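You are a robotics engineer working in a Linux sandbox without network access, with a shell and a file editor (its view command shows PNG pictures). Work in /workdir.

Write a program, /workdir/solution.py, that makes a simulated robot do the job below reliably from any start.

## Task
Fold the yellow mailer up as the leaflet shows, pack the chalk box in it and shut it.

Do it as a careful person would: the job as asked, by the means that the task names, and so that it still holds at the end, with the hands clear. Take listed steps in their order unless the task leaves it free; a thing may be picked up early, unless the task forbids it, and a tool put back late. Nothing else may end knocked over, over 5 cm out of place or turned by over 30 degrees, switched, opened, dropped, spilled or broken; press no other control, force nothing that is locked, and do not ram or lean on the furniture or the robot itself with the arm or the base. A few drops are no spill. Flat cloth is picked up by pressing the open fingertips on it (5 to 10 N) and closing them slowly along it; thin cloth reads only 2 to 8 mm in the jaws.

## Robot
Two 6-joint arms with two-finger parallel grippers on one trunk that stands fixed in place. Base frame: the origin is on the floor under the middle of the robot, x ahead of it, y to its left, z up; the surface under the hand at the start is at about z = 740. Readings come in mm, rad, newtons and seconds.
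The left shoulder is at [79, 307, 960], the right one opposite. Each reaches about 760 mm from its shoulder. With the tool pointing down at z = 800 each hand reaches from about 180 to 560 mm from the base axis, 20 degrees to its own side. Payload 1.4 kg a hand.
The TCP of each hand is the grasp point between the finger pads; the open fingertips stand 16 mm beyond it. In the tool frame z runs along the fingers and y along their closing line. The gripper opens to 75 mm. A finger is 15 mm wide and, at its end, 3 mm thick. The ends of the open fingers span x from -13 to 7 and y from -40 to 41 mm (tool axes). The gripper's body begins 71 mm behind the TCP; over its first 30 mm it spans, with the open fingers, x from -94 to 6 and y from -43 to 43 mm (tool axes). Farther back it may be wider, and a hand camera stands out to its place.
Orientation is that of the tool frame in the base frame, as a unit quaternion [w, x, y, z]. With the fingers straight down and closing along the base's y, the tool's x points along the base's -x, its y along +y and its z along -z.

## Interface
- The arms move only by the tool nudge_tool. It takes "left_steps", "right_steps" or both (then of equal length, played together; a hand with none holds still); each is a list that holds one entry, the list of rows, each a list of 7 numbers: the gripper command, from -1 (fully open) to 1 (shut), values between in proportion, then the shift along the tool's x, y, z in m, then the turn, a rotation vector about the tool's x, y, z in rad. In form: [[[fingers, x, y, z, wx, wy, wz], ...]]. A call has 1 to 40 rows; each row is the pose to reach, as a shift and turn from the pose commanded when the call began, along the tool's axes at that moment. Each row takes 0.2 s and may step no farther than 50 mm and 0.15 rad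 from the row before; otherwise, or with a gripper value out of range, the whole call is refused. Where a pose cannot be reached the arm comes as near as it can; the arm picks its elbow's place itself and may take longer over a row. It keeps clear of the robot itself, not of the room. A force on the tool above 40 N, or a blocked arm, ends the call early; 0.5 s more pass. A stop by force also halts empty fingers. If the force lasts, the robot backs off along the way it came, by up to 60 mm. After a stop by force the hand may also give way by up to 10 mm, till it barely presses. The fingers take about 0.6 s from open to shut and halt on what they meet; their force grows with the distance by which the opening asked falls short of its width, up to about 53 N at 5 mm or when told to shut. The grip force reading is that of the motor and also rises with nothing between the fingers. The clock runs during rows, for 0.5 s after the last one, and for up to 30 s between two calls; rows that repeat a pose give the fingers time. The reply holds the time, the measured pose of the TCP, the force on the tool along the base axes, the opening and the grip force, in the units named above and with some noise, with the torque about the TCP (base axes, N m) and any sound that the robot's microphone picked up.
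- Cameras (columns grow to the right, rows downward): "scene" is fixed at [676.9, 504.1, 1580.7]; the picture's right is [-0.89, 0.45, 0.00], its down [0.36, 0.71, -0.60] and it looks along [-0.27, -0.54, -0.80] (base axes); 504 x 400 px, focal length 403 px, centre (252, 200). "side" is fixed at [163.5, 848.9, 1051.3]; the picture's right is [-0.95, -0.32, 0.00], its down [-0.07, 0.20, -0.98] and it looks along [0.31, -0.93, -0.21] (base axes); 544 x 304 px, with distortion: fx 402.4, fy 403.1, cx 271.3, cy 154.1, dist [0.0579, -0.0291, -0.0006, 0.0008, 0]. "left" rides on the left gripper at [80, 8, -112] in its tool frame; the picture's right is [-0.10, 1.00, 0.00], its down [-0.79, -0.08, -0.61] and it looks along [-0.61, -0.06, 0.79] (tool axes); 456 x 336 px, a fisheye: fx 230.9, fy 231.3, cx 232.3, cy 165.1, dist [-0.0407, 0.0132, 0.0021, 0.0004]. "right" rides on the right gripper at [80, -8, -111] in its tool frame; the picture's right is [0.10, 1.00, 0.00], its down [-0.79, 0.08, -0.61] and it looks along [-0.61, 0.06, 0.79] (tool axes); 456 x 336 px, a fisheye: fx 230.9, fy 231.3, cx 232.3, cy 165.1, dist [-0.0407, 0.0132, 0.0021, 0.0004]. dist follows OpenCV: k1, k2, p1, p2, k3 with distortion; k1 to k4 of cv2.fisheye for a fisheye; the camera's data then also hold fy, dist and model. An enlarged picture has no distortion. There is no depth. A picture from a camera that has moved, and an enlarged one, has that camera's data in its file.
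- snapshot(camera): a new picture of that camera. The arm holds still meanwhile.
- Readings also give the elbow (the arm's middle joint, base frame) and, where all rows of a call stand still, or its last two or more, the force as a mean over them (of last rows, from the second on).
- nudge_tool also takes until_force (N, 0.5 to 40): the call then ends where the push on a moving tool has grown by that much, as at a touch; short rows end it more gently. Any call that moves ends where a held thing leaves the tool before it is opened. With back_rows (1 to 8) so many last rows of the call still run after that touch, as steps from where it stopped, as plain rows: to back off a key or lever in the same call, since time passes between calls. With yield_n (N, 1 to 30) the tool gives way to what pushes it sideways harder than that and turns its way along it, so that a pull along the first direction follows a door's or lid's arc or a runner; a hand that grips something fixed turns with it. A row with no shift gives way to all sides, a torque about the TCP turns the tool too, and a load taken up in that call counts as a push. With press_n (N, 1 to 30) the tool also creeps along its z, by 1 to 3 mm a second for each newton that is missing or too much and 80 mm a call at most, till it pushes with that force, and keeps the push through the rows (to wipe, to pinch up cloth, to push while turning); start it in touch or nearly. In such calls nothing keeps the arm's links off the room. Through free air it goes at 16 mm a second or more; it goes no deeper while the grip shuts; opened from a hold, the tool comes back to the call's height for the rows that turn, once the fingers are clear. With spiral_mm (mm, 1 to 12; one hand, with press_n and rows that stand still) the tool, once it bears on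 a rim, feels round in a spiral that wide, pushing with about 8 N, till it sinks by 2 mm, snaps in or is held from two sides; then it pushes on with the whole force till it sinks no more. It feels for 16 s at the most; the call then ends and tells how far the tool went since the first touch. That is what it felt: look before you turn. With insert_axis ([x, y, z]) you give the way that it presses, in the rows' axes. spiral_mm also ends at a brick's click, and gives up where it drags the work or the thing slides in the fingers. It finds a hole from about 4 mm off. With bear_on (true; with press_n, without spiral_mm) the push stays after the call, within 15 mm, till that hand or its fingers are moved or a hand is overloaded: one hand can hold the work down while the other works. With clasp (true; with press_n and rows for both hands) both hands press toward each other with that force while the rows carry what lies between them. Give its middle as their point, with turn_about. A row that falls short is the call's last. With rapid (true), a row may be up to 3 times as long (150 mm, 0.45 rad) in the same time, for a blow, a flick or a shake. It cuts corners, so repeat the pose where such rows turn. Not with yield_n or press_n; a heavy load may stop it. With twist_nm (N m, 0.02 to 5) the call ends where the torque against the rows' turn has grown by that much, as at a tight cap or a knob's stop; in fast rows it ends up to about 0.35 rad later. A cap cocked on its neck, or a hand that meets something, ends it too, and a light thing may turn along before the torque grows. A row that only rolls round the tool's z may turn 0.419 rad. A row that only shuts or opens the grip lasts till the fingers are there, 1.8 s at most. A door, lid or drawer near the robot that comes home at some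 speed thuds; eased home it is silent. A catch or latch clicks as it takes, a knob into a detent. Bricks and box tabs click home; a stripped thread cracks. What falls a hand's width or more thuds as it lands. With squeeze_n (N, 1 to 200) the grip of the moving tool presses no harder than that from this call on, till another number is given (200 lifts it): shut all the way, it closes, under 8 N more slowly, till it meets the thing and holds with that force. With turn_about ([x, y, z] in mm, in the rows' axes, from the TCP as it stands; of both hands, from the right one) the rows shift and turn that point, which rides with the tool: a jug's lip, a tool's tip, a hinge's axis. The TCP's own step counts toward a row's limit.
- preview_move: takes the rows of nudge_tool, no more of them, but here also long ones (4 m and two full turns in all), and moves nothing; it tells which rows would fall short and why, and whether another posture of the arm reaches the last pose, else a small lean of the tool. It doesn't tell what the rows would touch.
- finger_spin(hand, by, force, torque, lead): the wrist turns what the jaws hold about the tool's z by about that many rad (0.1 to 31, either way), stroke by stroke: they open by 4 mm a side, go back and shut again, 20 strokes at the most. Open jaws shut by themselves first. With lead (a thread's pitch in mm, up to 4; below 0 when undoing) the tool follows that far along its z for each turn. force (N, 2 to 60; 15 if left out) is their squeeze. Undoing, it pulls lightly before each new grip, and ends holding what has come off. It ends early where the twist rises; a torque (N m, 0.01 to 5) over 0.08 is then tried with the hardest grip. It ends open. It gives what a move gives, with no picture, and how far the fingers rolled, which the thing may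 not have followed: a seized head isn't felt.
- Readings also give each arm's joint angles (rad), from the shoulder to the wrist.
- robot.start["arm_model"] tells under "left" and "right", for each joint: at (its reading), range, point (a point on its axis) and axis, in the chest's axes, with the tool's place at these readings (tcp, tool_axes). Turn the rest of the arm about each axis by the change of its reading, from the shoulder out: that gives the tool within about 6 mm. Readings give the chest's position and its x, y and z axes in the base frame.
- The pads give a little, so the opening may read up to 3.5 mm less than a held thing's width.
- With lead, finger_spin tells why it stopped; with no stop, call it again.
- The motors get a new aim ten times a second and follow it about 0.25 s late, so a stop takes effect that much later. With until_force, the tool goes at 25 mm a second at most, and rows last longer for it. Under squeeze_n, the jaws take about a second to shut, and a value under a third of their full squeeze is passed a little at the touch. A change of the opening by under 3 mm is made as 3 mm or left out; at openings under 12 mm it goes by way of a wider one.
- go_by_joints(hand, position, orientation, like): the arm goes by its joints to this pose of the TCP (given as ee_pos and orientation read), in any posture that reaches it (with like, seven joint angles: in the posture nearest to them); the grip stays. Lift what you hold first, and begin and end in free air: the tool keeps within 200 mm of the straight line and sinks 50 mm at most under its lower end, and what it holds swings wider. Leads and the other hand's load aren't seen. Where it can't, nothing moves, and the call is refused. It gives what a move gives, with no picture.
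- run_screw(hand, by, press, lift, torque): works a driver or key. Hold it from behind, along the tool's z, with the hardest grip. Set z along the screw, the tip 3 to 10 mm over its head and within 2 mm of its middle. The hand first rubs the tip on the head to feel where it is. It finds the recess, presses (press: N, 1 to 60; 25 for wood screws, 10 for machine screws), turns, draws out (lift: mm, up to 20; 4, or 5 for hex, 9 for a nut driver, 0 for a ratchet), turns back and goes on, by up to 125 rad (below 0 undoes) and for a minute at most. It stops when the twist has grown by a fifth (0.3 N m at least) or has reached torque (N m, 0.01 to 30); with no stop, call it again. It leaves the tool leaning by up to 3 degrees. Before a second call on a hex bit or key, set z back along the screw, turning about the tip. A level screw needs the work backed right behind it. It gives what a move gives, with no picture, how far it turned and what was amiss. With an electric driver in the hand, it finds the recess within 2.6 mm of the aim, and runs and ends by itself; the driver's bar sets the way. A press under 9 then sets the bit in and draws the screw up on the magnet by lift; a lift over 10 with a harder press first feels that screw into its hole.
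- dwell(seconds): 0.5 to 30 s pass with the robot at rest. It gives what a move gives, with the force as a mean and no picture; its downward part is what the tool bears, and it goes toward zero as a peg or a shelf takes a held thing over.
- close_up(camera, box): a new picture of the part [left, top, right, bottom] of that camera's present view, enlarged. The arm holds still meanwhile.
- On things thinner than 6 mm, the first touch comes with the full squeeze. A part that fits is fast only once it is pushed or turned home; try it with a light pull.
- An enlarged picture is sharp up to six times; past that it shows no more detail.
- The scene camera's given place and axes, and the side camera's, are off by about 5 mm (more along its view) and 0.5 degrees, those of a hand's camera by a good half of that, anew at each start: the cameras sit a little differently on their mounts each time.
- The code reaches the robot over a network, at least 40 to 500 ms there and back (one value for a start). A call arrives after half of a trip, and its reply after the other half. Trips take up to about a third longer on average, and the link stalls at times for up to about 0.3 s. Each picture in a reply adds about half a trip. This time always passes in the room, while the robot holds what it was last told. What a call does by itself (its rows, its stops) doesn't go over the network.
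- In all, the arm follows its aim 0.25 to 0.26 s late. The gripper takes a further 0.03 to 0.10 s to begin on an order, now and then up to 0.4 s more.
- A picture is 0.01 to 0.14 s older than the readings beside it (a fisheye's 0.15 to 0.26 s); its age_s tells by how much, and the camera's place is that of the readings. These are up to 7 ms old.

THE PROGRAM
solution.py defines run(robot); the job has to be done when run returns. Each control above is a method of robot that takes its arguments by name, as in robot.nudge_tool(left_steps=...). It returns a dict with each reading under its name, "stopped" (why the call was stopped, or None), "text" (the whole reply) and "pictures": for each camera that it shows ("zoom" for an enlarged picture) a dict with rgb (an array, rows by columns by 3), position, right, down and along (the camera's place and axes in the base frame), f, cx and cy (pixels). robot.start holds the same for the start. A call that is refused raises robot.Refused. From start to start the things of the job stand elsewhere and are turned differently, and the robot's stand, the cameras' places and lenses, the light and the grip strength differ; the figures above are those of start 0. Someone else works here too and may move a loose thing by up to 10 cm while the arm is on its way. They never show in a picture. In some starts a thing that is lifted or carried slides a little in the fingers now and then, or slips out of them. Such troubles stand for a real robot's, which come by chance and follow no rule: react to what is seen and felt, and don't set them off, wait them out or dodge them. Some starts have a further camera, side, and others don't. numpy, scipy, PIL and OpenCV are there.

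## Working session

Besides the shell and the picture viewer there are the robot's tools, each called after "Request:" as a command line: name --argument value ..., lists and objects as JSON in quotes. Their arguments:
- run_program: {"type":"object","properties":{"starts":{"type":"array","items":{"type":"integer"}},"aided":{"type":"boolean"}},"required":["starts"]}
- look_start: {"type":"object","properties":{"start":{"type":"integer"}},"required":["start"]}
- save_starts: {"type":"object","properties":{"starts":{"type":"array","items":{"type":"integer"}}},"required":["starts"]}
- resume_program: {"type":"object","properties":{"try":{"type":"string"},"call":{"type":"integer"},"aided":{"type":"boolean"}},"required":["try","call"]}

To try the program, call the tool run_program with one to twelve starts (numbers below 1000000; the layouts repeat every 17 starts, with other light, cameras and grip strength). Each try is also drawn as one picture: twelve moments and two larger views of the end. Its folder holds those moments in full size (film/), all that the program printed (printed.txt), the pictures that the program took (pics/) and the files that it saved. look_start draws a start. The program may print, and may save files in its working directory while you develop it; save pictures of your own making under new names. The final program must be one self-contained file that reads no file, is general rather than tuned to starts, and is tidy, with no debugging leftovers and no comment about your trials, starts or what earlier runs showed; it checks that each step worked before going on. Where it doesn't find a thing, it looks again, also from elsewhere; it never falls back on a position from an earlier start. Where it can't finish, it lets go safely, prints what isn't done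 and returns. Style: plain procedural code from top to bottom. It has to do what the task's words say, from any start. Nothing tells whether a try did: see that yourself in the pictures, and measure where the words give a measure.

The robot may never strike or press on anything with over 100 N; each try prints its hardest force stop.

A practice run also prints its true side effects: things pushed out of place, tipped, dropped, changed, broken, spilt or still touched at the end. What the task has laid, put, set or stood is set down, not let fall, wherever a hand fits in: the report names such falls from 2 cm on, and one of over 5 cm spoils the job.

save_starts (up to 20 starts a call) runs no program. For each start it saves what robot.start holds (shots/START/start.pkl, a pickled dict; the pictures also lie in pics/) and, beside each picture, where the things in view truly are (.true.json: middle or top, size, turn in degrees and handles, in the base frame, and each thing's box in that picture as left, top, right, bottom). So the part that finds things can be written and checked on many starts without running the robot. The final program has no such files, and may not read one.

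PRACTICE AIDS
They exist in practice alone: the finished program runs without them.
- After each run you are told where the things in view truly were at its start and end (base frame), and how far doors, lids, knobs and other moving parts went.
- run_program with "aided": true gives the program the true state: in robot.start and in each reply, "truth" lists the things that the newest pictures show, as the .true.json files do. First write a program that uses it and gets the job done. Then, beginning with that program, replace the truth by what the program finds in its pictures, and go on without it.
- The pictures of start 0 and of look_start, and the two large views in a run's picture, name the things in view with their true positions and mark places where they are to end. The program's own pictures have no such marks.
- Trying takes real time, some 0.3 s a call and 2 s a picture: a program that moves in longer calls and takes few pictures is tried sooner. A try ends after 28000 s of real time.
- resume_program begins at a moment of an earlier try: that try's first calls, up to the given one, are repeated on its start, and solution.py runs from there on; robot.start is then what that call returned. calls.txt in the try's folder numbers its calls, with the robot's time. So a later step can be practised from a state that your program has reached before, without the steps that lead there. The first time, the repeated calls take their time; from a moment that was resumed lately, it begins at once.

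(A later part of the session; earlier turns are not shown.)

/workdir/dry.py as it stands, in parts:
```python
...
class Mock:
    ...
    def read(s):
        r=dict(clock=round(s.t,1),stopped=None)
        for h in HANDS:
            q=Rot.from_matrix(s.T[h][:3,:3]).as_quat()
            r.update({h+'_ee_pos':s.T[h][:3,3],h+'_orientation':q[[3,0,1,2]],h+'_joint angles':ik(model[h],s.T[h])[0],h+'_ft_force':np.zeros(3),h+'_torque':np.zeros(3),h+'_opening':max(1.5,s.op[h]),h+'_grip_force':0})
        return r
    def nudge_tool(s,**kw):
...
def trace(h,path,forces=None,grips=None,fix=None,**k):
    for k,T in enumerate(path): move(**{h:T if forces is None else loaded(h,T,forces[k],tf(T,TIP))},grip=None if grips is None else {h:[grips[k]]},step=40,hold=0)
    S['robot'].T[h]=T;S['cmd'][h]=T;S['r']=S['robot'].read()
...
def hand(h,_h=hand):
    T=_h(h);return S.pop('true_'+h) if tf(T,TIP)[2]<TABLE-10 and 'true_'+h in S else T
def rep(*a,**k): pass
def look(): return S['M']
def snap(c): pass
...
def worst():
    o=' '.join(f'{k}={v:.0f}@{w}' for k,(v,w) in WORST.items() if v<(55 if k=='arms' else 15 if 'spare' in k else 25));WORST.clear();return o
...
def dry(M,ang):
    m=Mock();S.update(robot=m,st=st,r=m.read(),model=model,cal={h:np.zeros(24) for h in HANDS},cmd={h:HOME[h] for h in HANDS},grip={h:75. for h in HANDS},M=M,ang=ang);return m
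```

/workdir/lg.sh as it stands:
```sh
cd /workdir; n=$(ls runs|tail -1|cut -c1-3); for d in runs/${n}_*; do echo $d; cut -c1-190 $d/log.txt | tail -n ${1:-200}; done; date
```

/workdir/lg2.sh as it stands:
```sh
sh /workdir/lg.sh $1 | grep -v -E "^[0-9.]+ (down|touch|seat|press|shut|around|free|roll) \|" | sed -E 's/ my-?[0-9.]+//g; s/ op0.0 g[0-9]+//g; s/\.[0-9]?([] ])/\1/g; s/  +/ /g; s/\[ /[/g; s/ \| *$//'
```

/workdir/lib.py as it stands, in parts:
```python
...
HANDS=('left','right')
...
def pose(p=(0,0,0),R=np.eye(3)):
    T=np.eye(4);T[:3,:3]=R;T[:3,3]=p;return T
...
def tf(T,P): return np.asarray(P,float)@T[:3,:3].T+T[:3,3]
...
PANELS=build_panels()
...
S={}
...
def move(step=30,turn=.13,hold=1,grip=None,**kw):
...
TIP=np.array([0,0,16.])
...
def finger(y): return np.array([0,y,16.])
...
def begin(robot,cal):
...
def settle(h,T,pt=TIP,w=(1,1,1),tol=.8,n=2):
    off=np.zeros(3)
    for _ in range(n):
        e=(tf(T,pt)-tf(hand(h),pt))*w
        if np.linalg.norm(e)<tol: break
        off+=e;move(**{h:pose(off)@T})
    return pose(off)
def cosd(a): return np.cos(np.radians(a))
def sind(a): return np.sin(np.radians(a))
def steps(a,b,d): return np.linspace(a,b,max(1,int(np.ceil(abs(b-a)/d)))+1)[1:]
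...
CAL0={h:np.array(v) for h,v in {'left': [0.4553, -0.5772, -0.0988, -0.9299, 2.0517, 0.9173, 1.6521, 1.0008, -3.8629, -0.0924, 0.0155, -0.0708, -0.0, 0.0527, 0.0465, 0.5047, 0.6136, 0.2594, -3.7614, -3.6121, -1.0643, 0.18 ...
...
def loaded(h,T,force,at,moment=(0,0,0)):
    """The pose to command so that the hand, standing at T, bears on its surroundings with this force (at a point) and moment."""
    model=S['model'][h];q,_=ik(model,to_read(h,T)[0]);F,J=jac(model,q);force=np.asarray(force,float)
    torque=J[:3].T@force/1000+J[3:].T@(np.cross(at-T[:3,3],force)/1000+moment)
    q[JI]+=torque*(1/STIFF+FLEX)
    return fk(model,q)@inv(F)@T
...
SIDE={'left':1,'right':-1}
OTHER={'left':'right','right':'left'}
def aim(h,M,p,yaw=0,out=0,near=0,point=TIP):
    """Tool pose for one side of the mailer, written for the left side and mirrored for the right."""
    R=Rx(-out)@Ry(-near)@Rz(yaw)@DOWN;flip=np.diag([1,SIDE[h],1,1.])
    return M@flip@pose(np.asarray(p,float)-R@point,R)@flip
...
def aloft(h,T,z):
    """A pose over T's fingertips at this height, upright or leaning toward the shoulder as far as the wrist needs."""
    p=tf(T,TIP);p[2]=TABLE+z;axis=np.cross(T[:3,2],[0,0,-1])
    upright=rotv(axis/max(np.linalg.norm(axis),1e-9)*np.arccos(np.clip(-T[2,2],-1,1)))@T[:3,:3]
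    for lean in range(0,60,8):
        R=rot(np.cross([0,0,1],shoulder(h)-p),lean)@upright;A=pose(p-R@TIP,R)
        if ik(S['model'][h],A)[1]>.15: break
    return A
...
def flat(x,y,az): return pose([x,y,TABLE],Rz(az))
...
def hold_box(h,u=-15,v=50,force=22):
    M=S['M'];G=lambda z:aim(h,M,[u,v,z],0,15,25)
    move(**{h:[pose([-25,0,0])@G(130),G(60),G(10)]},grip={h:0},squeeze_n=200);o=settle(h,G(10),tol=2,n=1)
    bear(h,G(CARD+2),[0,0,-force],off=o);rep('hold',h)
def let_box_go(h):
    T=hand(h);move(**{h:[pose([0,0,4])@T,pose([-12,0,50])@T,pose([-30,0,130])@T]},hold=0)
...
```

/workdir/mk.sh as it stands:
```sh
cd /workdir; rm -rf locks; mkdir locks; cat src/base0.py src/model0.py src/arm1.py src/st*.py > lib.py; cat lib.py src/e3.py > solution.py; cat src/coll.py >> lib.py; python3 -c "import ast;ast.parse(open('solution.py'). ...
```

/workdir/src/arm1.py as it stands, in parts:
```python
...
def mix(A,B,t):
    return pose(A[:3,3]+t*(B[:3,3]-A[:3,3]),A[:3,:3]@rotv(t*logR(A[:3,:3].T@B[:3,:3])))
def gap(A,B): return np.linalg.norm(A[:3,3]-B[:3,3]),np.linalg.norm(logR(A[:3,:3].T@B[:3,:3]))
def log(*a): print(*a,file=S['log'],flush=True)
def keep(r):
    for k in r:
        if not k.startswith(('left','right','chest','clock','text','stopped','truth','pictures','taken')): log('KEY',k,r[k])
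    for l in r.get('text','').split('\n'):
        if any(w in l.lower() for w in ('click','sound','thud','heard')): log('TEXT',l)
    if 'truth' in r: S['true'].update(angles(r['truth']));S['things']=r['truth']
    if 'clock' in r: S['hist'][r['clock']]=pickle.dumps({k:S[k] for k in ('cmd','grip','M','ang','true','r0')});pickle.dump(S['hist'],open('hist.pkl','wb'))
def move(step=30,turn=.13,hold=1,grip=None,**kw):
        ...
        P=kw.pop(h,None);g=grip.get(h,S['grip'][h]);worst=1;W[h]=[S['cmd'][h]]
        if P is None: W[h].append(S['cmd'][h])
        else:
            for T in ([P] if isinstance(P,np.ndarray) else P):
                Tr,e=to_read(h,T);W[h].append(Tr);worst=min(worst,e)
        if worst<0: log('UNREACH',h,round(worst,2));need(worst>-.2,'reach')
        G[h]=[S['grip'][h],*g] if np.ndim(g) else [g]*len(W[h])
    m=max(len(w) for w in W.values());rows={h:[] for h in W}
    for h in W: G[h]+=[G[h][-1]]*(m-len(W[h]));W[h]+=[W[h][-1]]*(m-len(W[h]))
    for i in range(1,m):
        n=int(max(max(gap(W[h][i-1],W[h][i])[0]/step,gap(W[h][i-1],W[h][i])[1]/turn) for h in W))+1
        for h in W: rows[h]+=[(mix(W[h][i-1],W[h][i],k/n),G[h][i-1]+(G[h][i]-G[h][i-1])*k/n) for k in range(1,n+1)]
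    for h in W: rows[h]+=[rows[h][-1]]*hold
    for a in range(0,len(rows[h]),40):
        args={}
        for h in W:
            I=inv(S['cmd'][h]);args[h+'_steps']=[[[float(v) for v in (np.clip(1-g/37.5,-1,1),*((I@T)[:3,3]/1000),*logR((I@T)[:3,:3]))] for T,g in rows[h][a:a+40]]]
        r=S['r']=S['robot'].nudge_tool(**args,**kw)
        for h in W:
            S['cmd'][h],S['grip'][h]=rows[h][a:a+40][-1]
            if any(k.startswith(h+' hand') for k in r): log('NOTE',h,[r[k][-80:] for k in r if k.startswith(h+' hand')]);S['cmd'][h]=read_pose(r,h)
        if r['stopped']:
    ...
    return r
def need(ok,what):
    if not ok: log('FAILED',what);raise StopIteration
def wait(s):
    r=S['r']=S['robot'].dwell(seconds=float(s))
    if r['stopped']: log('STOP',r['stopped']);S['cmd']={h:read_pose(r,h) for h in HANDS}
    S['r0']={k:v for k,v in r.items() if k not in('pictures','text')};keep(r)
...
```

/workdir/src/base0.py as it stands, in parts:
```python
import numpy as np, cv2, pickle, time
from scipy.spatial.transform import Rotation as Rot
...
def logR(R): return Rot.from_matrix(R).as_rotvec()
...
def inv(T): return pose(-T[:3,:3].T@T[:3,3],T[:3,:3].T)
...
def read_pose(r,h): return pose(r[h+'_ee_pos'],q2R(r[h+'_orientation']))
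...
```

```bash
cd /workdir
sed -n 1,37p runs/038_start0/log.txt | cut -c1-210; sh lg2.sh 5 >/dev/null; sed -n 1,60p runs/037_start0/log.txt | cut -c1-200 | head -24
```

```text
resumed /workdir/runs/037_start0/hist.pkl
231.1 hold | R[ -8.  -20.6   0.5] p-22 F[ 2 -2 23] my0.0 op0.0 g38 | 
238.3 lift | L[133.    0.4 131.1] p61 F[1 2 0] my-0.1 op0.0 g40 | R[-63.6 -40.1   0.6] p-22 F[ 1 -2 25] my-0.0 op0.0 g38 | bw=30 l=14 flap=27
244.4 lifted | L[-18.6  -1.4 178.6] p63 F[ 0 -2  0] my-0.0 op0.0 g41 | R[-63.8 -39.3   0.5] p-22 F[ 1 -1 24] my-0.1 op0.0 g38 | bw=86 l=10
248.1 rest | L[131.6  -1.1  60.1] p64 F[-1  0  1] my-0.0 op0.0 g40 | R[-64.3 -39.2   0. ] p-22 F[ 1 -1 23] my-0.0 op0.0 g38 | bw=41 l=1 flap=23
250.8 in | L[42.8  0.8 13.7] p63 F[ 1 -1 -1] my-0.1 op0.0 g41 | R[-64.  -39.5   0.3] p-22 F[ 1 -1 24] my-0.0 op0.0 g38 | 
251.8 in e[-0.6  0.1  2.5] fix[-0.  0.  2.] | L[38.6 -0.1 13.5] p63 F[ 0  0 -1] my0.0 op0.0 g40 | 
253.3 back e[ 3.4 -0.3 -4.9] fix[ 2. -0. -2.] | L[30.   0.3 28.8] p62 F[ 3 -3 -4] my0.0 op0.0 g41 | bw=50
254.5 back e[ 5.2 -1.4 -8.4] fix[ 6. -1. -8.] | L[22.7  1.4 38.6] p62 F[ 1 -1 -2] my0.1 op0.0 g40 | bw=60
255.8 back e[ 4.4 -1.1 -6.2] fix[  9.  -2. -12.] | L[16.7  1.1 41.5] p58 F[ 2  0 -1] my-0.0 op0.0 g41 | bw=69
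256.8 back e[ 3.6 -0.8 -1.9] fix[ 11.  -2. -13.] | L[ 9.9  0.8 40.7] p53 F[ 1  0 -2] my0.1 op0.0 g41 | bw=76
257.9 back e[1.4 0.2 2.1] fix[ 12.  -2. -12.] | L[ 3.9 -0.2 38.7] p48 F[ 3 -2 -3] my0.1 op0.0 g40 | bw=85
259.1 back e[0.3 0.1 4.2] fix[12. -2. -9.] | L[-3.4 -0.1 36.8] p44 F[ 3 -1 -1] my-0.0 op0.0 g40 | bw=96
260.4 back e[-0.2 -0.2  6.1] fix[12. -2. -5.] | L[-11.2   0.2  33.4] p40 F[3 2 0] my0.0 op0.0 g40 | bw=108
261.4 back e[-2.7 -1.3  6.2] fix[10. -3. -0.] | L[-16.5   1.3  30.1] p36 F[4 3 3] my0.0 op0.0 g41 | bw=119 l=-4
279.9 hold | R[-64.5   0.8   0.7] p-52 F[ 0 -1 15] my-0.1 op0.0 g38 | bw=56 l=-0 flap=20
281.2 back e[-0.4 -0.5  0.7] fix[ 1. -1. -0.] | L[20.4  0.5 35.2] p56 F[ 1  0 -1] my0.1 op0.0 g40 |  | M[-4.6 -0.5] -2 t0
282.4 back e[ 4.1 -0.6 -3.8] fix[ 4. -1. -3.] | L[ 7.3  0.6 43.3] p53 F[1 0 0] my0.0 op0.0 g40 | bw=66 | M[-8.8 -3.6] -0 t2
283.7 back e[ 5.2 -0.9 -3.2] fix[ 7. -2. -5.] | L[-2.9  0.9 44.2] p48 F[ 1  0 -2] my0.1 op0.0 g40 | bw=79 | M[-8.8 -3.8] -0 t3
284.9 back e[ 3.6 -1.1  1.5] fix[10. -3. -4.] | L[-10.6   1.1  39. ] p43 F[3 1 0] my0.1 op0.0 g41 | bw=89 | M[-8.8 -3.6] -0 t4
286.2 back e[-0.1 -0.8  5.6] fix[10. -3. -0.] | L[-15.9   0.8  32.3] p38 F[ 4  1 -3] my0.1 op0.0 g41 | bw=104 | M[-8.8 -3.2] 0 t0
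287.5 back e[0.5 0.1 4.4] fix[10. -3.  3.] | L[-24.6  -0.1  28.9] p32 F[3 3 2] my0.0 op0.0 g40 | bw=120 | M[-9.  -3.2] 0 t0
288.7 back e[1.2 1.6 3.7] fix[11. -2.  5.] | L[-32.1  -1.6  23.4] p25 F[ 1 -3  2] my-0.0 op0.0 g41 | bw=137 | M[-8.8 -3.2] 0 t0
290.0 back e[-3.1 -0.3 -1.6] fix[ 9. -2.  4.] | L[-33.1   0.3  21. ] p22 F[4 4 8] my0.1 op0.0 g41 | bw=142 lbe=-3 rbe=-3 | M[-8.8 -3.2] 0 t0
305.8 held | L[22.5  8.7 20.1] p21 F[1 0 6] my0.1 op0.0 g40 | R[-64.3   0.9   1.1] p-52 F[ 0 -1 16] my-0.2 op0.0 g38 | bw=143 lbe=-6 rbe=-6 | M[-8.8 -3.2] 0 t0
319.7 back wall | bw=84 lbe=-1 rbe=-1
328.3 pinch | L[-55.7  39.4  27.2] p0 F[ 1 -1  1] my0.0 op1.4 g52 | bw=83 fw=90
350.6 hold | R[-20.5 -50.2  -0.4] p-25 F[ 0  0 24] my-0.0 op0.0 g38 | bw=82 fw=88
363.5 ear | L[32.3 61.4  9. ] p-37 F[-2  1 -3] my-0.0 op0.0 g37 | R[-19.6 -50.    0.1] p-25 F[ 1  1 24] my-0.0 op0.0 g38 | bw=81 lbe=148
376.9 left back ear | bw=78 lbe=88
389.6 ear | L[-34.9  59.8  11.7] p5 F[0 0 1] my-0.0 op0.0 g37 | R[-20.2 -50.5  -0.3] p-25 F[ 0  0 24] my-0.1 op0.0 g38 | fw=84 lfe=154
402.8 left front ear | lfe=91
414.3 hold | L[-16.2  52.7   5.6] p-26 F[ 0  0 23] my-0.2 op0.0 g37 | 
426.9 ear | R[ 34.1 -60.   11.1] p-38 F[-2 -2  2] my0.0 op0.0 g38 | L[-17.7  53.    4.7] p-25 F[-1  0 23] my-0.2 op0.0 g37 | bw=80 rbe=147
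440.3 right back ear | rbe=87
453.5 ear | R[-35.  -59.9  11.7] p5 F[-3 -2  0] my-0.1 op0.0 g38 | L[-16.9  52.3   5.3] p-25 F[ 0  0 24] my-0.2 op0.0 g37 | fw=81 rfe=152
466.8 right front ear | rfe=91
resumed /workdir/runs/036_start0/hist.pkl
171.5 hold | L[ 7.1 42.   4.8] p31 F[ 2  3 27] my0.1 op0.0 g40 | 
177.2 under e[-0.6  0.6 -1.1] fix[-0.  0. -1.] | R[62.6 -0.6  7.1] p55 F[ 1 -1  0] my0.0 op0.0 g38 | 
178.4 under e[ 0.8  0.8 -0.9] fix[ 0.  1. -1.] | R[49.2 -0.8  6.9] p55 F[ 0 -1  1] my0.0 op0.0 g38 | 
179.7 under e[-0.1  0.7 -0.9] fix[ 0.  1. -2.] | R[39.1 -0.7  7.9] p56 F[ 1 -2  3] my0.1 op0.0 g39 | 
180.9 front e[ 0.9 -0.5  2.6] fix[ 1.  1. -0.] | R[36.4  0.5 14.6] p58 F[ 0 -2  1] my-0.2 op0.0 g39 | fw=29
182.4 front e[ 2.5 -0.3  0.5] fix[2. 1. 0.] | R[30.1  0.3 24.5] p61 F[ 1  0 -3] my-0.1 op0.0 g38 | fw=42
183.6 front e[ 2.8  1.4 -4.2] fix[ 4.  2. -3.] | R[23.5 -1.4 35.8] p60 F[ 2 -3 -4] my0.0 op0.0 g39 | fw=58
184.9 front e[ 3.1 -0.6 -2.8] fix[ 7.  1. -5.] | R[15.6  0.6 39.4] p55 F[ 2  4 -6] my-0.0 op0.0 g39 | fw=70
186.2 front e[ 4.8 -0.5 -2.7] fix[10.  1. -7.] | R[ 5.4  0.5 42.6] p52 F[ 1  5 -4] my0.0 op0.0 g38 | fw=84
187.5 front e[ 5.5  1.  -3.1] fix[14.  2. -9.] | R[-4.3 -1.  44.2] p48 F[ 3 -1 -1] my0.1 op0.0 g38 | fw=95
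188.7 front e[ 2.7  3.2 -1.2] fix[ 16.   4. -10.] | R[-10.6  -3.2  41.6] p43 F[ 4 -7  2] my0.1 op0.0 g38 | fw=104
190.0 front e[ 2.1 -2.1  3.1] fix[17.  3. -7.] | R[-18.6   2.1  34.5] p39 F[ 3 -2  2] my0.0 op0.0 g38 | fw=117
191.2 front e[2.  0.2 4.8] fix[19.  3. -4.] | R[-26.4  -0.2  28.2] p32 F[ 3 -5  5] my0.1 op0.0 g38 | fw=132
192.5 front e[-2.7  0.   4.4] fix[17.  3. -1.] | R[-28.3  -0.   22.5] p25 F[ 5 -5  6] my0.0 op0.0 g38 | fw=140 lfe=-4 rfe=-4
194.0 front e[-3.6 -1.4 -0.6] fix[14.  2. -1.] | R[-32.7   1.4  20. ] p22 F[ 2 -1 10] my0.1 op0.0 g39 | fw=146 lfe=-18 rfe=-18
206.8 held | L[ 6.3 42.3  5.2] p31 F[ 0  1 26] my0.2 op0.0 g40 | R[-24.2 -36.5  18. ] p-21 F[-4  1  8] my-0.0 op0.0 g38 | fw=148 lfe=-25 rfe=-25
223.0 front wall | fw=88 lfe=-12 rfe=-12
230.8 hold | R[ -8.7 -18.   -0. ] p-21 F[ 0  0 24] my-0.1 op0.0 g38 | 
238.4 lifted | L[123.3  -0.   25.3] p59 F[7 0 1] my0.2 op0.0 g40 | R[-64.9 -38.4   0.4] p-21 F[ 1  0 24] my-0.0 op0.0 g38 | bw=8 l=17 flap=29
STOP stopped in row 3 (right hand): the force on the tool passed its limit at 40 N (the readings are from after the stop); the commanded pose is now the measured one
239.7 in | L[121.3   0.5  24.6] p58 F[-1  4  2] my-0.1 op0.0 g41 | R[-68.5 -42.3   2. ] p-21 F[ 2 -2  0] my-0.0 op0.0 g0 | bw=6 l=14 flap=25 | M[-12.9  -1.8] 1 t1
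242.6 in e[-3.1  2.5 -0.5] fix[-2.  2. -0.] | L[41.1 -2.5 14.5] p60 F[4 1 2] my0.1 op0.0 g41 | bw=2 fw=87 l=19 flap=32 | M[-85.3  -4.7] 2 t0
244.2 back e[  4.7   3.  -14.4] fix[  1.   4. -10.] | L[29.7 -3.  36.9] p64 F[ 5 -2 -1] my-0.0 op0.0 g40 | bw=5 l=26 flap=19 | M[-85.9  -4.6] 1 t0
```

```bash
cd /workdir && grep -E " 46[67]\.[0-9] s" runs/038_start0/calls.txt; cat > src/st4.py <<'E'
def side_wall(h):
    M=S['M'];a=OTHER[h];inward=M[:3,:3]@[0,-SIDE[h],0];down=np.array([0,0,-1.])
    edge=152.6+48.6*cosd(S['ang'][h+' inner wall']+S['ang'].get(h+' wall top',0))
    G=lambda v,z,out,near=0,op=0:aim(h,M,[-18,v,z],0,out,near,finger(op/2))
    P=lambda r,b:(95.6+r*cosd(b),r*sind(b))
    start=G(edge+12,5,55)
    move(**{h:[aloft(h,start,120),G(edge+25,50,55),start]},grip={h:0},squeeze_n=200);o=settle(h,start,tol=1.5,n=1)
    move(**{h:o@G(edge-10,4,55)},step=10,hold=0)
    move(**{h:[G(*P(r,b),l) for r,b,l in ((86,10,57),(84,27,60),(80,46,64),(44,46,66))]},step=15)
    B=steps(46,85,13)
    trace(h,[G(*P(42,b),np.interp(b,[46,85],[66,70]),np.interp(b,[46,85],[0,15])) for b in B],[inward*np.interp(b,[46,85],[.5,2]) for b in B],tag='outer')
    def say(t): snap('scene');rep(t,*HANDS)
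    move(**{h:[G(98,42,70,15,op) for op in (14,28,40)]+[G(97.5,z,68,15,40) for z in (34,22)]},grip={h:[14,28,40]},step=8,hold=0);say('over')
    T=G(97.5,14.5,68,15,40);ridge=tf(M,[-18,92*SIDE[h],55])
    def press(N): r=move(**{h:loaded(h,T,(inward*.27+down)*N,ridge)},step=8);say(f'press {N}');return r.get('heard','')
    press(6);press(14)
    A=lambda v,z,out=46:aim(a,M,[-5,v,z],0,out,25)
    def arc(b,N):
        U=A(-91+40*cosd(b)+3.5*sind(b),55-40*sind(b)+3.5*cosd(b));return loaded(a,U,(down*cosd(b)-inward*sind(b))*N,tf(U,TIP))
    move(**{a:[pose([0,0,6])@hand(a),A(20,45,30),A(-48,60)]},step=20,hold=0)
    move(**{a:[arc(b,b/15) for b in (15,30,45,60)]},step=8);say('sweep');press(19)
    move(**{a:[arc(b,b/15) for b in (70,80,90)]},step=6);say('sweep')
    for N in (27,32,36):
        if 'click' in press(N): break
    move(**{a:[A(-70,22),A(-40,50),pose([-25,0,0])@A(0,130,20)]},step=15,hold=0)
    move(**{h:[T,G(104,28,68,15,40),G(170,70,50,15,40)]},step=10,hold=0);look();rep(h+' side')
E
cat > src/e3.py <<'E'
def run(robot):
    begin(robot,CAL0);look()
    try: job()
    except StopIteration: pass
def job():
    side_wall('right');move(right=aloft('right',hand('right'),150),hold=0);hold_box('right');look();side_wall('left')
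E
sh mk.sh;  sed -i 's/^    S\[.robot.\].T\[h\]=T;S\[.cmd.\]\[h\]=T;S\[.r.\]=S\[.robot.\].read()/&;return np.zeros(6)/' dry.py; cat > d2.py <<'E'
exec(open('dry.py').read());exec(open('src/e3.py').read())
def zoom(*a): pass
for cards in (False,True):
    M=flat(420,0,0);m=dry(M,{'right inner wall':25,'left inner wall':25,'front wall':85,'back wall':85,'tuck flap':20,**{f'{h} {e} ear':90 for h in HANDS for e in('front','back')}});m.quiet=True;m.cards=cards
    m.skip=[n for n in PANELS if n.split()[-1] in('outer','top','inner','floor')]
    hold_box('left');move(right=aim('right',M,[-60,170,110],0,20,10));worst()
    m.quiet=False;job();print(worst())
E
python3 d2.py
```

```text
278 466.8 s nudge_tool
279 466.9 s snapshot
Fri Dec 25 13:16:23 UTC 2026Traceback (most recent call last):
  File "/workdir/d2.py", line 7, in <module>
    m.quiet=False;job();print(worst())
                  ~~~^^
  File "<string>", line 6, in job
  File "<string>", line 439, in side_wall
  File "<string>", line 194, in move
IndexError: list index out of range
```

```bash
cd /workdir && sed -i 's/for h in W: G\[h\]+=\[G\[h\]\[-1\]\]\*(m-len(W\[h\]));/for h in W: G[h]+=[G[h][-1]]*(m-len(G[h]));/' src/arm1.py && sh mk.sh && python3 d2.py
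```

```text
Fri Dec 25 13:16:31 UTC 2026
side_wall:447 {'arms': 33}
press:441 {'arms': 39}
side_wall:448 {'arms': 34}
press:441 {'arms': 39}
hold_box:406 {'arms': 18}
hold_box:407 {'arms': 29}
hold_box:407 {'arms': 35}
side_wall:447 {'arms': 32}
press:441 {'arms': 39}
side_wall:448 {'arms': 33}
press:441 {'arms': 37}
arms=18@hold_box:406
side_wall:437 {'r:right front ear': 0}
side_wall:439 {'r:right front ear': 2}
press:441 {'r:right front ear': 0}
press:441 {'r:right front ear': 0}
side_wall:446 {'l:front': 0, 'l:left front ear': 0}
side_wall:448 {'l:right front ear': 0}
press:441 {'r:table': -105}
press:441 {'r:table': -116}
side_wall:451 {'l:right front ear': 0}
side_wall:452 {'r:right front ear': 0, 'r:table': -109}
hold_box:407 {'r:front': 2, 'r:right front ear': 0}
hold_box:407 {'r:front': 0, 'r:right front ear': 0}
side_wall:437 {'l:left front ear': 0}
side_wall:439 {'l:left front ear': 2}
press:441 {'l:left front ear': 0}
press:441 {'l:left front ear': 0}
side_wall:446 {'r:front': 0, 'r:right front ear': 0}
side_wall:448 {'r:left front ear': 0}
press:441 {'l:table': -105}
press:441 {'l:table': -116}
side_wall:451 {'r:left front ear': 0}
side_wall:452 {'l:left front ear': -1, 'l:table': -109}
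r:front=-0@hold_box:407 r:back=16@side_wall:447 r:lid=6@side_wall:448 r:flap=13@side_wall:446 r:left front ear=-0@side_wall:448 r:left back ear=9@side_wall:451 r:right front ear=-0@hold_box:407 r:right back ear=12@hold_box:407 r:right wing=11@side_wall:446 r:table=-116@press:441 l:front=-0@side_wall:446 l:back=16@side_wall:447 l:lid=6@side_wall:448 l:flap=13@side_wall:446 l:left front ear=-1@side_wall:452 l:left back ear=18@side_wall:446 l:left wing=11@side_wall:446 l:right front ear=-0@side_wall:451 l:right back ear=8@side_wall:451 l:table=-116@press:441
```

```bash
cd /workdir && sed -i 's/pose(\[-25,0,0\])@A(0,130,20)\]},step=15,hold=0)/pose([-25,0,0])@A(0,110,25)]},step=15,hold=0);move(**{a:pose([-35,0,0])@A(190,120,15)},step=40,hold=0)/' src/st4.py && sh mk.sh && python3 d2.py | grep arms
```

```text
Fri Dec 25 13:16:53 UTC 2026
side_wall:447 {'arms': 33}
press:441 {'arms': 39}
side_wall:448 {'arms': 34}
press:441 {'arms': 39}
side_wall:447 {'arms': 32}
press:441 {'arms': 39}
side_wall:448 {'arms': 33}
press:441 {'arms': 37}
arms=32@side_wall:447
```

Request:
resume_program --try "runs/038_start0" --call 278 --aided true

```text
start 0: the program ran to its end; ended at 571 s after 72 calls; force stops 0; side effects: none; picture: runs/046_start0/film.png
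truly, at the start (base frame, mm): yellow mailer middle [360.0, -37.0, 741.0], turned -73.0 degrees; chalk box middle [449.0, -312.0, 752.0], turned -96.0 degrees; yellow mailer inside top [363.0, -36.0, 742.0], turned -73.0 degrees; yellow mailer right front ear middle [318.0, -173.0, 741.0], turned to -0.0 degrees (shut 90.0, open 0.0); bed knob middle [284.0, 565.0, 753.0], turned 90.0 degrees; yellow mailer right inner wall middle [413.0, -207.0, 741.0], turned to 0.0 degrees (shut 90.0, open 0.0); yellow mailer right wall top middle [404.0, -180.0, 741.0], turned to 0.0 degrees (shut 90.0, open 0.0); yellow mailer right outer wall middle [396.0, -153.0, 741.0], turned to 0.0 degrees (shut 90.0, open 0.0); bed knob middle [324.0, 615.0, 753.0], turned 90.0 degrees; yellow mailer front wall middle [282.0, -61.0, 741.0], turned to 0.0 degrees (shut 90.0, open 0.0); tennis ball middle [537.0, 387.0, 773.0], turned 82.0 degrees; yellow mailer right back ear middle [471.0, -125.0, 741.0], turned to 0.0 degrees (shut 90.0, open 0.0); crown board middle [474.0, 575.0, 744.0], turned -89.0 degrees; shelf divider middle [314.0, 690.0, 767.0], turned -85.0 degrees; yellow mailer back wall middle [438.0, -12.0, 741.0], turned to -0.0 degrees (shut 90.0, open 0.0); yellow mailer left inner wall middle [307.0, 133.0, 741.0], turned to 0.0 degrees (shut 90.0, open 0.0)
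truly, at the end (base frame, mm): yellow mailer middle [433.0, -9.0, 741.0], turned -84.0 degrees; chalk box middle [452.0, -290.0, 752.0], turned -96.0 degrees; yellow mailer inside top [437.0, -9.0, 742.0], turned -84.0 degrees; yellow mailer left wall top middle [420.0, 117.0, 784.0], turned to 57.9 degrees (shut 90.0, open 0.0); yellow mailer left inner wall middle [423.0, 92.0, 793.0], turned to 56.2 degrees (shut 90.0, open 0.0); yellow mailer left outer wall middle [422.0, 102.0, 762.0], turned to 51.8 degrees (shut 90.0, open 0.0); yellow mailer left lid wing middle [484.0, 103.0, 850.0], turned to 0.3 degrees (shut 90.0, open 0.0); yellow mailer left front ear middle [391.0, 81.0, 767.0], turned to 88.3 degrees (shut 90.0, open 0.0); yellow mailer left back ear middle [456.0, 88.0, 767.0], turned to 87.7 degrees (shut 90.0, open 0.0); yellow mailer right wall top middle [442.0, -103.0, 793.0], turned to 95.6 degrees (shut 90.0, open 0.0); yellow mailer right front ear middle [409.0, -106.0, 767.0], turned to 89.5 degrees (shut 90.0, open 0.0); yellow mailer right outer wall middle [442.0, -105.0, 767.0], turned to 89.5 degrees (shut 90.0, open 0.0); yellow mailer right inner wall middle [442.0, -100.0, 767.0], turned to 83.6 degrees (shut 90.0, open 0.0); yellow mailer right lid wing middle [506.0, -109.0, 850.0], turned to 0.2 degrees (shut 90.0, open 0.0); yellow mailer right back ear middle [475.0, -99.0, 767.0], turned to 89.5 degrees (shut 90.0, open 0.0); yellow mailer front wall middle [376.0, -15.0, 767.0], turned to 87.3 degrees (shut 90.0, open 0.0)
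truly, parts that move: yellow mailer right front ear turns from 90 (shut) to 0 (open) degrees: -0 at the start, -11.9 to 152.5 on the way, 89.5 at the end; yellow mailer right inner wall turns from 90 (shut) to 0 (open) degrees: 0 at the start, 0 to 122 on the way, 83.6 at the end; yellow mailer right wall top turns from 90 (shut) to 0 (open) degrees: 0 at the start, -0.2 to 97.1 on the way, 95.6 at the end; yellow mailer right outer wall turns from 90 (shut) to 0 (open) degrees: 0 at the start, 0 to 91.7 on the way, 89.5 at the end; yellow mailer front wall turns from 90 (shut) to 0 (open) degrees: 0 at the start, 0 to 90.3 on the way, 87.3 at the end; yellow mailer right back ear turns from 90 (shut) to 0 (open) degrees: 0 at the start, -7.4 to 146.9 on the way, 89.5 at the end; yellow mailer back wall turns from 90 (shut) to 0 (open) degrees: -0 at the start, -0 to 144.1 on the way, 87.1 at the end; yellow mailer left inner wall turns from 90 (shut) to 0 (open) degrees: 0 at the start, 0 to 96.4 on the way, 56.2 at the end
```

```bash
cd /workdir && sh lg2.sh
```

```text
runs/046_start0
resumed /workdir/runs/038_start0/hist.pkl
477 outer e[1 2 7] fix[1 2 5] | R[-19 -119 28] p-13 F[2 -2 -3] | riw=26 row=53 rwt=1
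479 outer e[0 -2 -2] fix[1 -0 4] | R[-18 -106 42] p-26 F[-2 -1 2] | row=76
480 outer e[0 -1 -2] fix[1 -1 2] | R[-18 -97 44] p-38 F[2 -2 -2] | rbe=89 row=89
482 over | L[-17 52 5 ] p-25 F[0 1 23] | R[-18 -88 48] p-37 F[-2 -1 4] op40 g1 | rbe=90 riw=43 row=90 rwt=9
484 press 6 | L[-17 52 5 ] p-25 F[-1 1 24] | R[-18 -87 33] p-36 F[0 -1 8] op40 g3 | rbe=93 rfe=94 riw=97 rwt=14
486 press 14 | L[-16 51 5] p-25 F[0 0 24] | R[-18 -86 34 ] p-36 F[0 -1 15] op41 g7 | rbe=97 rfe=99 row=92
493 sweep | L[-11 -68 19] p-32 F[-2 3 2] | R[-19 -86 33] p-36 F[0 -3 14] op41 g6 | rbe=90 rfe=90 riw=122 row=90 rwt=28
495 press 19 | L[-11 -69 19] p-32 F[-2 1 0] | R[-19 -86 31] p-35 F[0 -2 18] op41 g9 | riw=99 row=89 rwt=51
497 sweep | L[-0 -87 24] p-35 F[-1 7 2] | R[-19 -86 31] p-35 F[0 -3 19] op41 g9 | bw=81 riw=113 rwt=58 | M[0 -0] 0 t2
499 press 27 | L[-2 -91 25] p-35 F[-1 6 2] | R[-21 -86 30] p-35 F[2 -5 27] op42 g13 | row=90 rwt=66 | M[0 -0] 0 t2
501 press 32 | L[-4 -91 24 ] p-35 F[-2 7 1] | R[-24 -85 26] p-34 F[1 -5 29] op42 g14 | bw=83 fw=83 riw=104 rwt=77
KEY heard click, click
TEXT heard: click, click
503 press 36 | L[-3 -91 24] p-35 F[-1 7 2] | R[-23 -85 26] p-34 F[2 -5 33] op43 g16 | riw=92 rwt=88
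514 right side | bw=85 fw=87 riw=83 rwt=97
524 hold | R[-20 -48 0] p-25 F[2 1 25] | bw=87
534 outer e[0 -1 7] fix[0 -1 5] | L[-18 119 28] p-13 F[4 2 -6] | liw=26 low=54
535 outer e[-0 1 0] fix[-0 -1 5] | L[-17 107 39] p-26 F[3 2 -3] | low=75
536 outer e[2 1 -4] fix[1 1 2] | L[-20 97 46] p-37 F[1 2 2] | lbe=89 low=89
538 over | L[-16 89 49] p-37 F[0 0 6] op39 g1 | R[-20 -49 1] p-25 F[0 0 25] | liw=46 low=90 lwt=10
540 press 6 | L[-16 88 36] p-36 F[0 1 7] op40 g3 | R[-19 -49 1] p-25 F[1 1 24] | lbe=91 liw=96 lwt=14
542 press 14 | L[-16 87 36] p-36 F[0 2 15] op41 g8 | R[-20 -49 0] p-25 F[1 0 23] | liw=95 lwt=18
549 sweep | L[-16 88 31] p-36 F[1 2 14] op40 g7 | R[-14 73 20] p-32 F[-1 -1 2] | lbe=89 lfe=89 liw=56 low=89 lwt=100 rwt=96 | M[-0 -0] 0 t3
551 press 19 | L[-16 87 31 ] p-36 F[1 3 18] op41 g10 | R[-15 74 20] p-32 F[-1 0 2] | | M[-0 -0] 0 t2
554 sweep | L[-16 87 31] p-36 F[1 4 19] op41 g10 | R[7 86 28] p-37 F[-3 -11 6] | liw=63 l=-2 | M[0 0] 1 t3
556 press 27 | L[-20 86 31 ] p-35 F[-3 5 28] op42 g14 | R[7 85 27] p-37 F[-2 -12 4] | | M[0 0] 1 t2
558 press 32 | L[-21 86 29] p-35 F[-1 7 33] op42 g15 | R[8 85 28] p-37 F[0 -12 5] | | M[0 0] 1 t2
559 press 36 | L[-22 85 29] p-34 F[-1 6 37] op42 g17 | R[8 85 27] p-37 F[-2 -12 4]
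570 left side | lbe=88 lfe=88 liw=56 low=52 lwt=58
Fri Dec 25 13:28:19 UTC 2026
```

```bash
cd /workdir
grep -E " 48[2-6]\.[0-9] s" runs/046_start0/calls.txt; python3 - <<'E'
s=open('/workdir/src/arm1.py').read()
a=s.index("    for a in range(0,len(rows[h]),40):");b=s.index("def need(")
s=s[:a]+'''    return play(rows,**kw)
def between(A,B,step=30,turn=.13):
    n=int(max(gap(A,B)[0]/step,gap(A,B)[1]/turn))+1
    return [mix(A,B,k/n) for k in range(1,n+1)]
def play(rows,carrying=False,**kw):
    heard=''
    while any(rows.values()):
        args={}
        for h in rows:
            I=inv(S['cmd'][h]);args[h+'_steps']=[[[float(v) for v in (np.clip(1-g/37.5,-1,1),*((I@T)[:3,3]/1000),*logR((I@T)[:3,:3]))] for T,g in rows[h][:40]]]
        r=S['r']=S['robot'].nudge_tool(**args,**kw);heard+=str(r.get('heard',''));done=min(40,len(rows[h]))
        if r['stopped']:
            log('STOP',r['stopped'][:100]);row=re.search(r'row (\\d+)',r['stopped']);done=int(row[1]) if row else done
        for h in rows: S['cmd'][h],S['grip'][h]=rows[h][done-1]
        rows={h:rows[h][done:] for h in rows};wanted=dict(S['cmd'])
        for h in HANDS:
            if r['stopped'] or any(k.startswith(h+' hand') for k in r): S['cmd'][h]=read_pose(r,h)
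            if any(k.startswith(h+' hand') for k in r): log('NOTE',h,[r[k][-80:] for k in r if k.startswith(h+' hand')])
        S['r0']={k:v for k,v in r.items() if k not in('pictures','text')};keep(r)
        if r['stopped']:
            need('40 N' not in r['stopped'],'force')
            if carrying or 'left the' not in r['stopped']: break
            n=max(len(between(S['cmd'][h],wanted[h])) for h in HANDS);left=max(len(v) for v in rows.values())
            rows={h:[(mix(S['cmd'][h],wanted[h],k/n),S['grip'][h]) for k in range(1,n+1)]+rows.get(h,[(wanted[h],S['grip'][h])]*left) for h in HANDS}
    r['heard']=heard;return r
'''+s[b:]
s=s.replace("    for l in r.get('text','').split('\\n'):\n        if any(w in l.lower() for w in ('click','sound','thud','heard')): log('TEXT',l)\n","")
open('/workdir/src/arm1.py','w').write(s)
E
sed -i 's/^import numpy as np, cv2, pickle, time/import numpy as np, cv2, pickle, time, re/' src/base0.py; grep -h STOP runs/*/log.txt | cut -c1-150 | sort | uniq -c | sort -rn | head -8
cat > src/st4.py <<'E'
def side_wall(h,raised=False):
    M=S['M'];inward=M[:3,:3]@[0,-SIDE[h],0];down=np.array([0,0,-1.])
    edge=152.6+48.6*cosd(S['ang'][h+' inner wall']+S['ang'].get(h+' wall top',0))
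    G=lambda v,z,out,near=0,op=0:aim(h,M,[-18,v,z],0,out,near,finger(op/2))
    P=lambda r,b:(95.6+r*cosd(b),r*sind(b))
    def say(t): snap('scene');rep(t,*HANDS)
    T=G(97.5,14.5,68,15,40);ridge=tf(M,[-18,92*SIDE[h],55])
    def press(N): r=move(**{h:loaded(h,T,(inward*.25+down)*N,ridge)},step=8);say(f'press {N}');return r.get('heard','')
    if not raised:
        start=G(edge+12,5,55)
        move(**{h:[aloft(h,start,120),G(edge+25,50,55),start]},grip={h:0},squeeze_n=200);o=settle(h,start,tol=1.5,n=1)
        move(**{h:o@G(edge-10,4,55)},step=10,hold=0)
        move(**{h:[G(*P(r,b),l) for r,b,l in ((86,10,57),(84,27,60),(80,46,64),(44,46,66))]},step=15)
        B=steps(46,85,13)
        trace(h,[G(*P(42,b),np.interp(b,[46,85],[66,70]),np.interp(b,[46,85],[0,15])) for b in B],[inward*np.interp(b,[46,85],[.5,2]) for b in B])
        move(**{h:[G(98,42,70,15,op) for op in (14,28,40)]+[G(97.5,z,68,15,40) for z in (34,22)]},grip={h:[14,28,40]},step=8,hold=0);say('over')
        press(6);press(14)
    press(22);press(30);wait(6);say('held')
    move(**{h:[loaded(h,T,inward*3,ridge),loaded(h,G(97.5,40,66,15,40),inward*2,ridge)]},step=10,hold=0);say('up')
    L=steps(66,0,11);move(**{h:[loaded(h,G(97.5,40,l,np.interp(l,[30,66],[25,15]),40),inward*1,ridge) for l in L]},step=10,hold=0);say('roll')
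    move(**{h:G(97,22,0,25,40)},step=8,hold=0);say('down')
    ops=[32,24,16,8];r=move(**{h:[G(97,22,0,25,op) for op in ops]},grip={h:ops},step=2,hold=1);say('close')
    r=move(grip={h:0},hold=2);say('pinch')
    move(grip={h:0},squeeze_n=14,hold=2);U=hand(h);move(**{h:loaded(h,U,down*24,tf(U,TIP))},step=10);say('drag')
    move(**{h:hand(h)},step=10,hold=0);move(grip={h:30},squeeze_n=200,hold=2);move(**{h:pose([-30,0,100])@hand(h)},hold=0);look();rep(h+' side')
E
cat > src/e3.py <<'E'
def run(robot):
    begin(robot,CAL0);look()
    try: job()
    except StopIteration: pass
def job():
    side_wall('right',True);let_box_go('left');move(left=pose([-35,0,0])@aim('left',S['M'],[0,190,120],0,15,25),hold=0);hold_box('right');look();side_wall('left')
E
sh mk.sh
```

```text
290 482.7 s nudge_tool
291 482.8 s snapshot
292 484.8 s nudge_tool
293 484.9 s snapshot
294 486.8 s nudge_tool
295 486.9 s snapshot
      2 STOP stopped in row 4 (left hand): the force on the tool passed its limit at 40 N (the readings are from after the stop); the commanded pose is now th
      2 STOP stopped in row 3 (left hand): the force on the tool passed its limit at 40 N (the readings are from after the stop); the commanded pose is now th
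      2 STOP stopped in row 1 (right hand): the held thing left the tool; the commanded pose is now the measured one
      1 STOP stopped in row 8 (right hand): the force on the tool passed its limit at 40 N (the readings are from after the stop); the commanded pose is now t
      1 STOP stopped in row 7 (left hand): the force on the tool passed its limit at 40 N (the readings are from after the stop); the commanded pose is now th
      1 STOP stopped in row 6 (right hand): the held thing left the tool; the commanded pose is now the measured one
      1 STOP stopped in row 5 (left hand): the held thing left the tool; the commanded pose is now the measured one
      1 STOP stopped in row 3 (right hand): the held thing left the tool; the commanded pose is now the measured one
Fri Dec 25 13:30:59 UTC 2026
```

Request:
resume_program --try "runs/046_start0" --call 294 --aided true

```text
start 0: the program ran to its end; ended at 592 s after 67 calls; force stops 0; side effects: present is still touched; picture: runs/047_start0/film.png
truly, at the start (base frame, mm): yellow mailer middle [360.0, -37.0, 741.0], turned -73.0 degrees; chalk box middle [449.0, -312.0, 752.0], turned -96.0 degrees; yellow mailer inside top [363.0, -36.0, 742.0], turned -73.0 degrees; yellow mailer right front ear middle [318.0, -173.0, 741.0], turned to -0.0 degrees (shut 90.0, open 0.0); bed knob middle [284.0, 565.0, 753.0], turned 90.0 degrees; yellow mailer right inner wall middle [413.0, -207.0, 741.0], turned to 0.0 degrees (shut 90.0, open 0.0); yellow mailer right wall top middle [404.0, -180.0, 741.0], turned to 0.0 degrees (shut 90.0, open 0.0); yellow mailer right outer wall middle [396.0, -153.0, 741.0], turned to 0.0 degrees (shut 90.0, open 0.0); bed knob middle [324.0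, 615.0, 753.0], turned 90.0 degrees; yellow mailer front wall middle [282.0, -61.0, 741.0], turned to 0.0 degrees (shut 90.0, open 0.0); tennis ball middle [537.0, 387.0, 773.0], turned 82.0 degrees; yellow mailer right back ear middle [471.0, -125.0, 741.0], turned to 0.0 degrees (shut 90.0, open 0.0); crown board middle [474.0, 575.0, 744.0], turned -89.0 degrees; shelf divider middle [314.0, 690.0, 767.0], turned -85.0 degrees; yellow mailer back wall middle [438.0, -12.0, 741.0], turned to -0.0 degrees (shut 90.0, open 0.0); yellow mailer left inner wall middle [307.0, 133.0, 741.0], turned to 0.0 degrees (shut 90.0, open 0.0)
truly, at the end (base frame, mm): yellow mailer middle [422.0, 2.0, 741.0], turned -89.0 degrees; chalk box middle [452.0, -290.0, 752.0], turned -96.0 degrees; yellow mailer inside top [426.0, 2.0, 742.0], turned -89.0 degrees; yellow mailer right front ear middle [391.0, -92.0, 767.0], turned to 89.5 degrees (shut 90.0, open 0.0); yellow mailer right inner wall middle [424.0, -89.0, 768.0], turned to 95.5 degrees (shut 90.0, open 0.0); yellow mailer right outer wall middle [424.0, -94.0, 767.0], turned to 89.5 degrees (shut 90.0, open 0.0); yellow mailer right wall top middle [424.0, -91.0, 793.0], turned to 83.7 degrees (shut 90.0, open 0.0); yellow mailer front wall middle [364.0, 1.0, 767.0], turned to 86.3 degrees (shut 90.0, open 0.0); yellow mailer right back ear middle [457.0, -91.0, 767.0], turned to 89.5 degrees (shut 90.0, open 0.0); yellow mailer left wall top middle [420.0, 96.0, 793.0], turned to 88.9 degrees (shut 90.0, open 0.0); yellow mailer back wall middle [480.0, 4.0, 767.0], turned to 86.2 degrees (shut 90.0, open 0.0); yellow mailer left front ear middle [387.0, 95.0, 767.0], turned to 89.5 degrees (shut 90.0, open 0.0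); yellow mailer left inner wall middle [420.0, 94.0, 768.0], turned to 91.6 degrees (shut 90.0, open 0.0); yellow mailer left outer wall middle [420.0, 98.0, 767.0], turned to 89.5 degrees (shut 90.0, open 0.0); yellow mailer left lid wing middle [482.0, 110.0, 850.0], turned to 0.3 degrees (shut 90.0, open 0.0); yellow mailer left back ear middle [453.0, 97.0, 767.0], turned to 89.5 degrees (shut 90.0, open 0.0)
truly, parts that move: yellow mailer right front ear turns from 90 (shut) to 0 (open) degrees: -0 at the start, -0 to 98.6 on the way, 89.5 at the end; yellow mailer right inner wall turns from 90 (shut) to 0 (open) degrees: 0 at the start, 0 to 108.3 on the way, 95.5 at the end; yellow mailer right wall top turns from 90 (shut) to 0 (open) degrees: 0 at the start, -0.2 to 87.3 on the way, 83.7 at the end; yellow mailer right outer wall turns from 90 (shut) to 0 (open) degrees: 0 at the start, 0 to 91.6 on the way, 89.5 at the end; yellow mailer front wall turns from 90 (shut) to 0 (open) degrees: 0 at the start, 0 to 86.3 on the way, 86.3 at the end; yellow mailer right back ear turns from 90 (shut) to 0 (open) degrees: 0 at the start, 0 to 96.9 on the way, 89.5 at the end; yellow mailer back wall turns from 90 (shut) to 0 (open) degrees: -0 at the start, -0 to 86.2 on the way, 86.2 at the end; yellow mailer left inner wall turns from 90 (shut) to 0 (open) degrees: 0 at the start, 0 to 107 on the way, 91.6 at the end
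```

```bash
cd /workdir && sh lg.sh | sed -E 's/ my-?[0-9.]+//g; s/\| [LR]\[[^|]*op0.0 g[0-9]+ //; s/  +/ /g'
```

```text
runs/047_start0
resumed /workdir/runs/046_start0/hist.pkl
488.9 press 22 | R[-20.3 -86.6 31.3] p-35 F[ 1 -3 22] op42.1 g11 | rbe=90 rfe=90 riw=72 row=88 rwt=60
490.9 press 30 | R[-23.7 -85.5 27.6] p-34 F[ 1 -3 28] op42.7 g14 | rbe=91 riw=65 rwt=65
497.8 held | R[-23.8 -85.6 27.2] p-34 F[ 1 -3 27] op42.4 g14 | bw=82 rbe=90 riw=62 rwt=74
502.1 up | R[-20.2 -87.8 55.8] p-33 F[ 0 0 -3] op40.0 g0 | riw=55 rwt=42
505.4 roll | R[-21.8 -77. 39.6] p-25 F[-5 -6 1] op40.0 g0 | riw=66 row=90 rwt=49
506.9 down | R[-16.7 -76.2 24.7] p-26 F[ 1 -1 2] op40.0 g1 | fw=82 riw=77 row=88 rwt=58
510.3 close | R[-16.3 -91.7 20.3] p-26 F[ 1 1 -1] op8.4 g0 | riw=106 row=90 rwt=71
511.9 pinch | R[-15.9 -92. 20.8] p-26 F[2 1 0] op5.7 g46 | bw=83 fw=83 riw=108
517.4 drag | R[-18. -89.9 11.7] p-26 F[ 2 1 19] op6.5 g15 | riw=95 rwt=86
523.7 right side | 
535.5 hold | rwt=85
549.2 over | L[-16.2 89.4 49.8] p-37 F[0 1 4] op39.7 g1 | lbe=90 liw=45 low=90 lwt=10
551.0 press 6 | L[-15.8 88.9 35.9] p-36 F[0 2 7] op40.2 g4 | lbe=93 lfe=94 liw=97 lwt=14
553.1 press 14 | L[-17. 87.6 37. ] p-36 F[-2 2 16] op41.0 g7 | lbe=101 lfe=101
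555.2 press 22 | L[-17.5 87.6 32.5] p-35 F[-1 3 21] op42.1 g14 | lbe=89 lfe=89 liw=53 low=88 lwt=83
557.3 press 30 | L[-21.6 86.9 28.8] p-34 F[-2 4 30] op42.9 g17 | bw=85 fw=85 liw=47 lwt=93
564.1 held | L[-21.9 86.6 28.4] p-34 F[-2 4 30] op42.9 g18 | lwt=97
568.9 up | L[-18. 88.2 57.7] p-33 F[1 1 0] op41.0 g0 | lfe=91 liw=55 low=90 lwt=46
572.3 roll | L[-20.8 77.2 40.3] p-24 F[-5 5 2] op41.0 g0 | liw=57 lwt=60
574.3 down | L[-18.3 79. 23.8] p-25 F[-3 5 2] op38.1 g0 | lfe=89 liw=67 low=86 lwt=70 rwt=84
STOP stopped in row 9 (left hand): the held thing left the tool; the commanded pose is now the measured o
578.9 close | L[-18.3 93.1 21.1] p-25 F[ 1 -1 0] op8.9 g0 | liw=105 low=90 lwt=73
580.5 pinch | L[-18.5 93.7 21. ] p-25 F[-1 1 1] op5.7 g53 | liw=107
KEY heard click, click
585.8 drag | L[-19.3 94.3 19.7] p-25 F[ 1 0 22] op6.2 g16 | fw=86 liw=92 lwt=89
591.7 left side | bw=86
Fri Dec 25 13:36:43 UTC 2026
```

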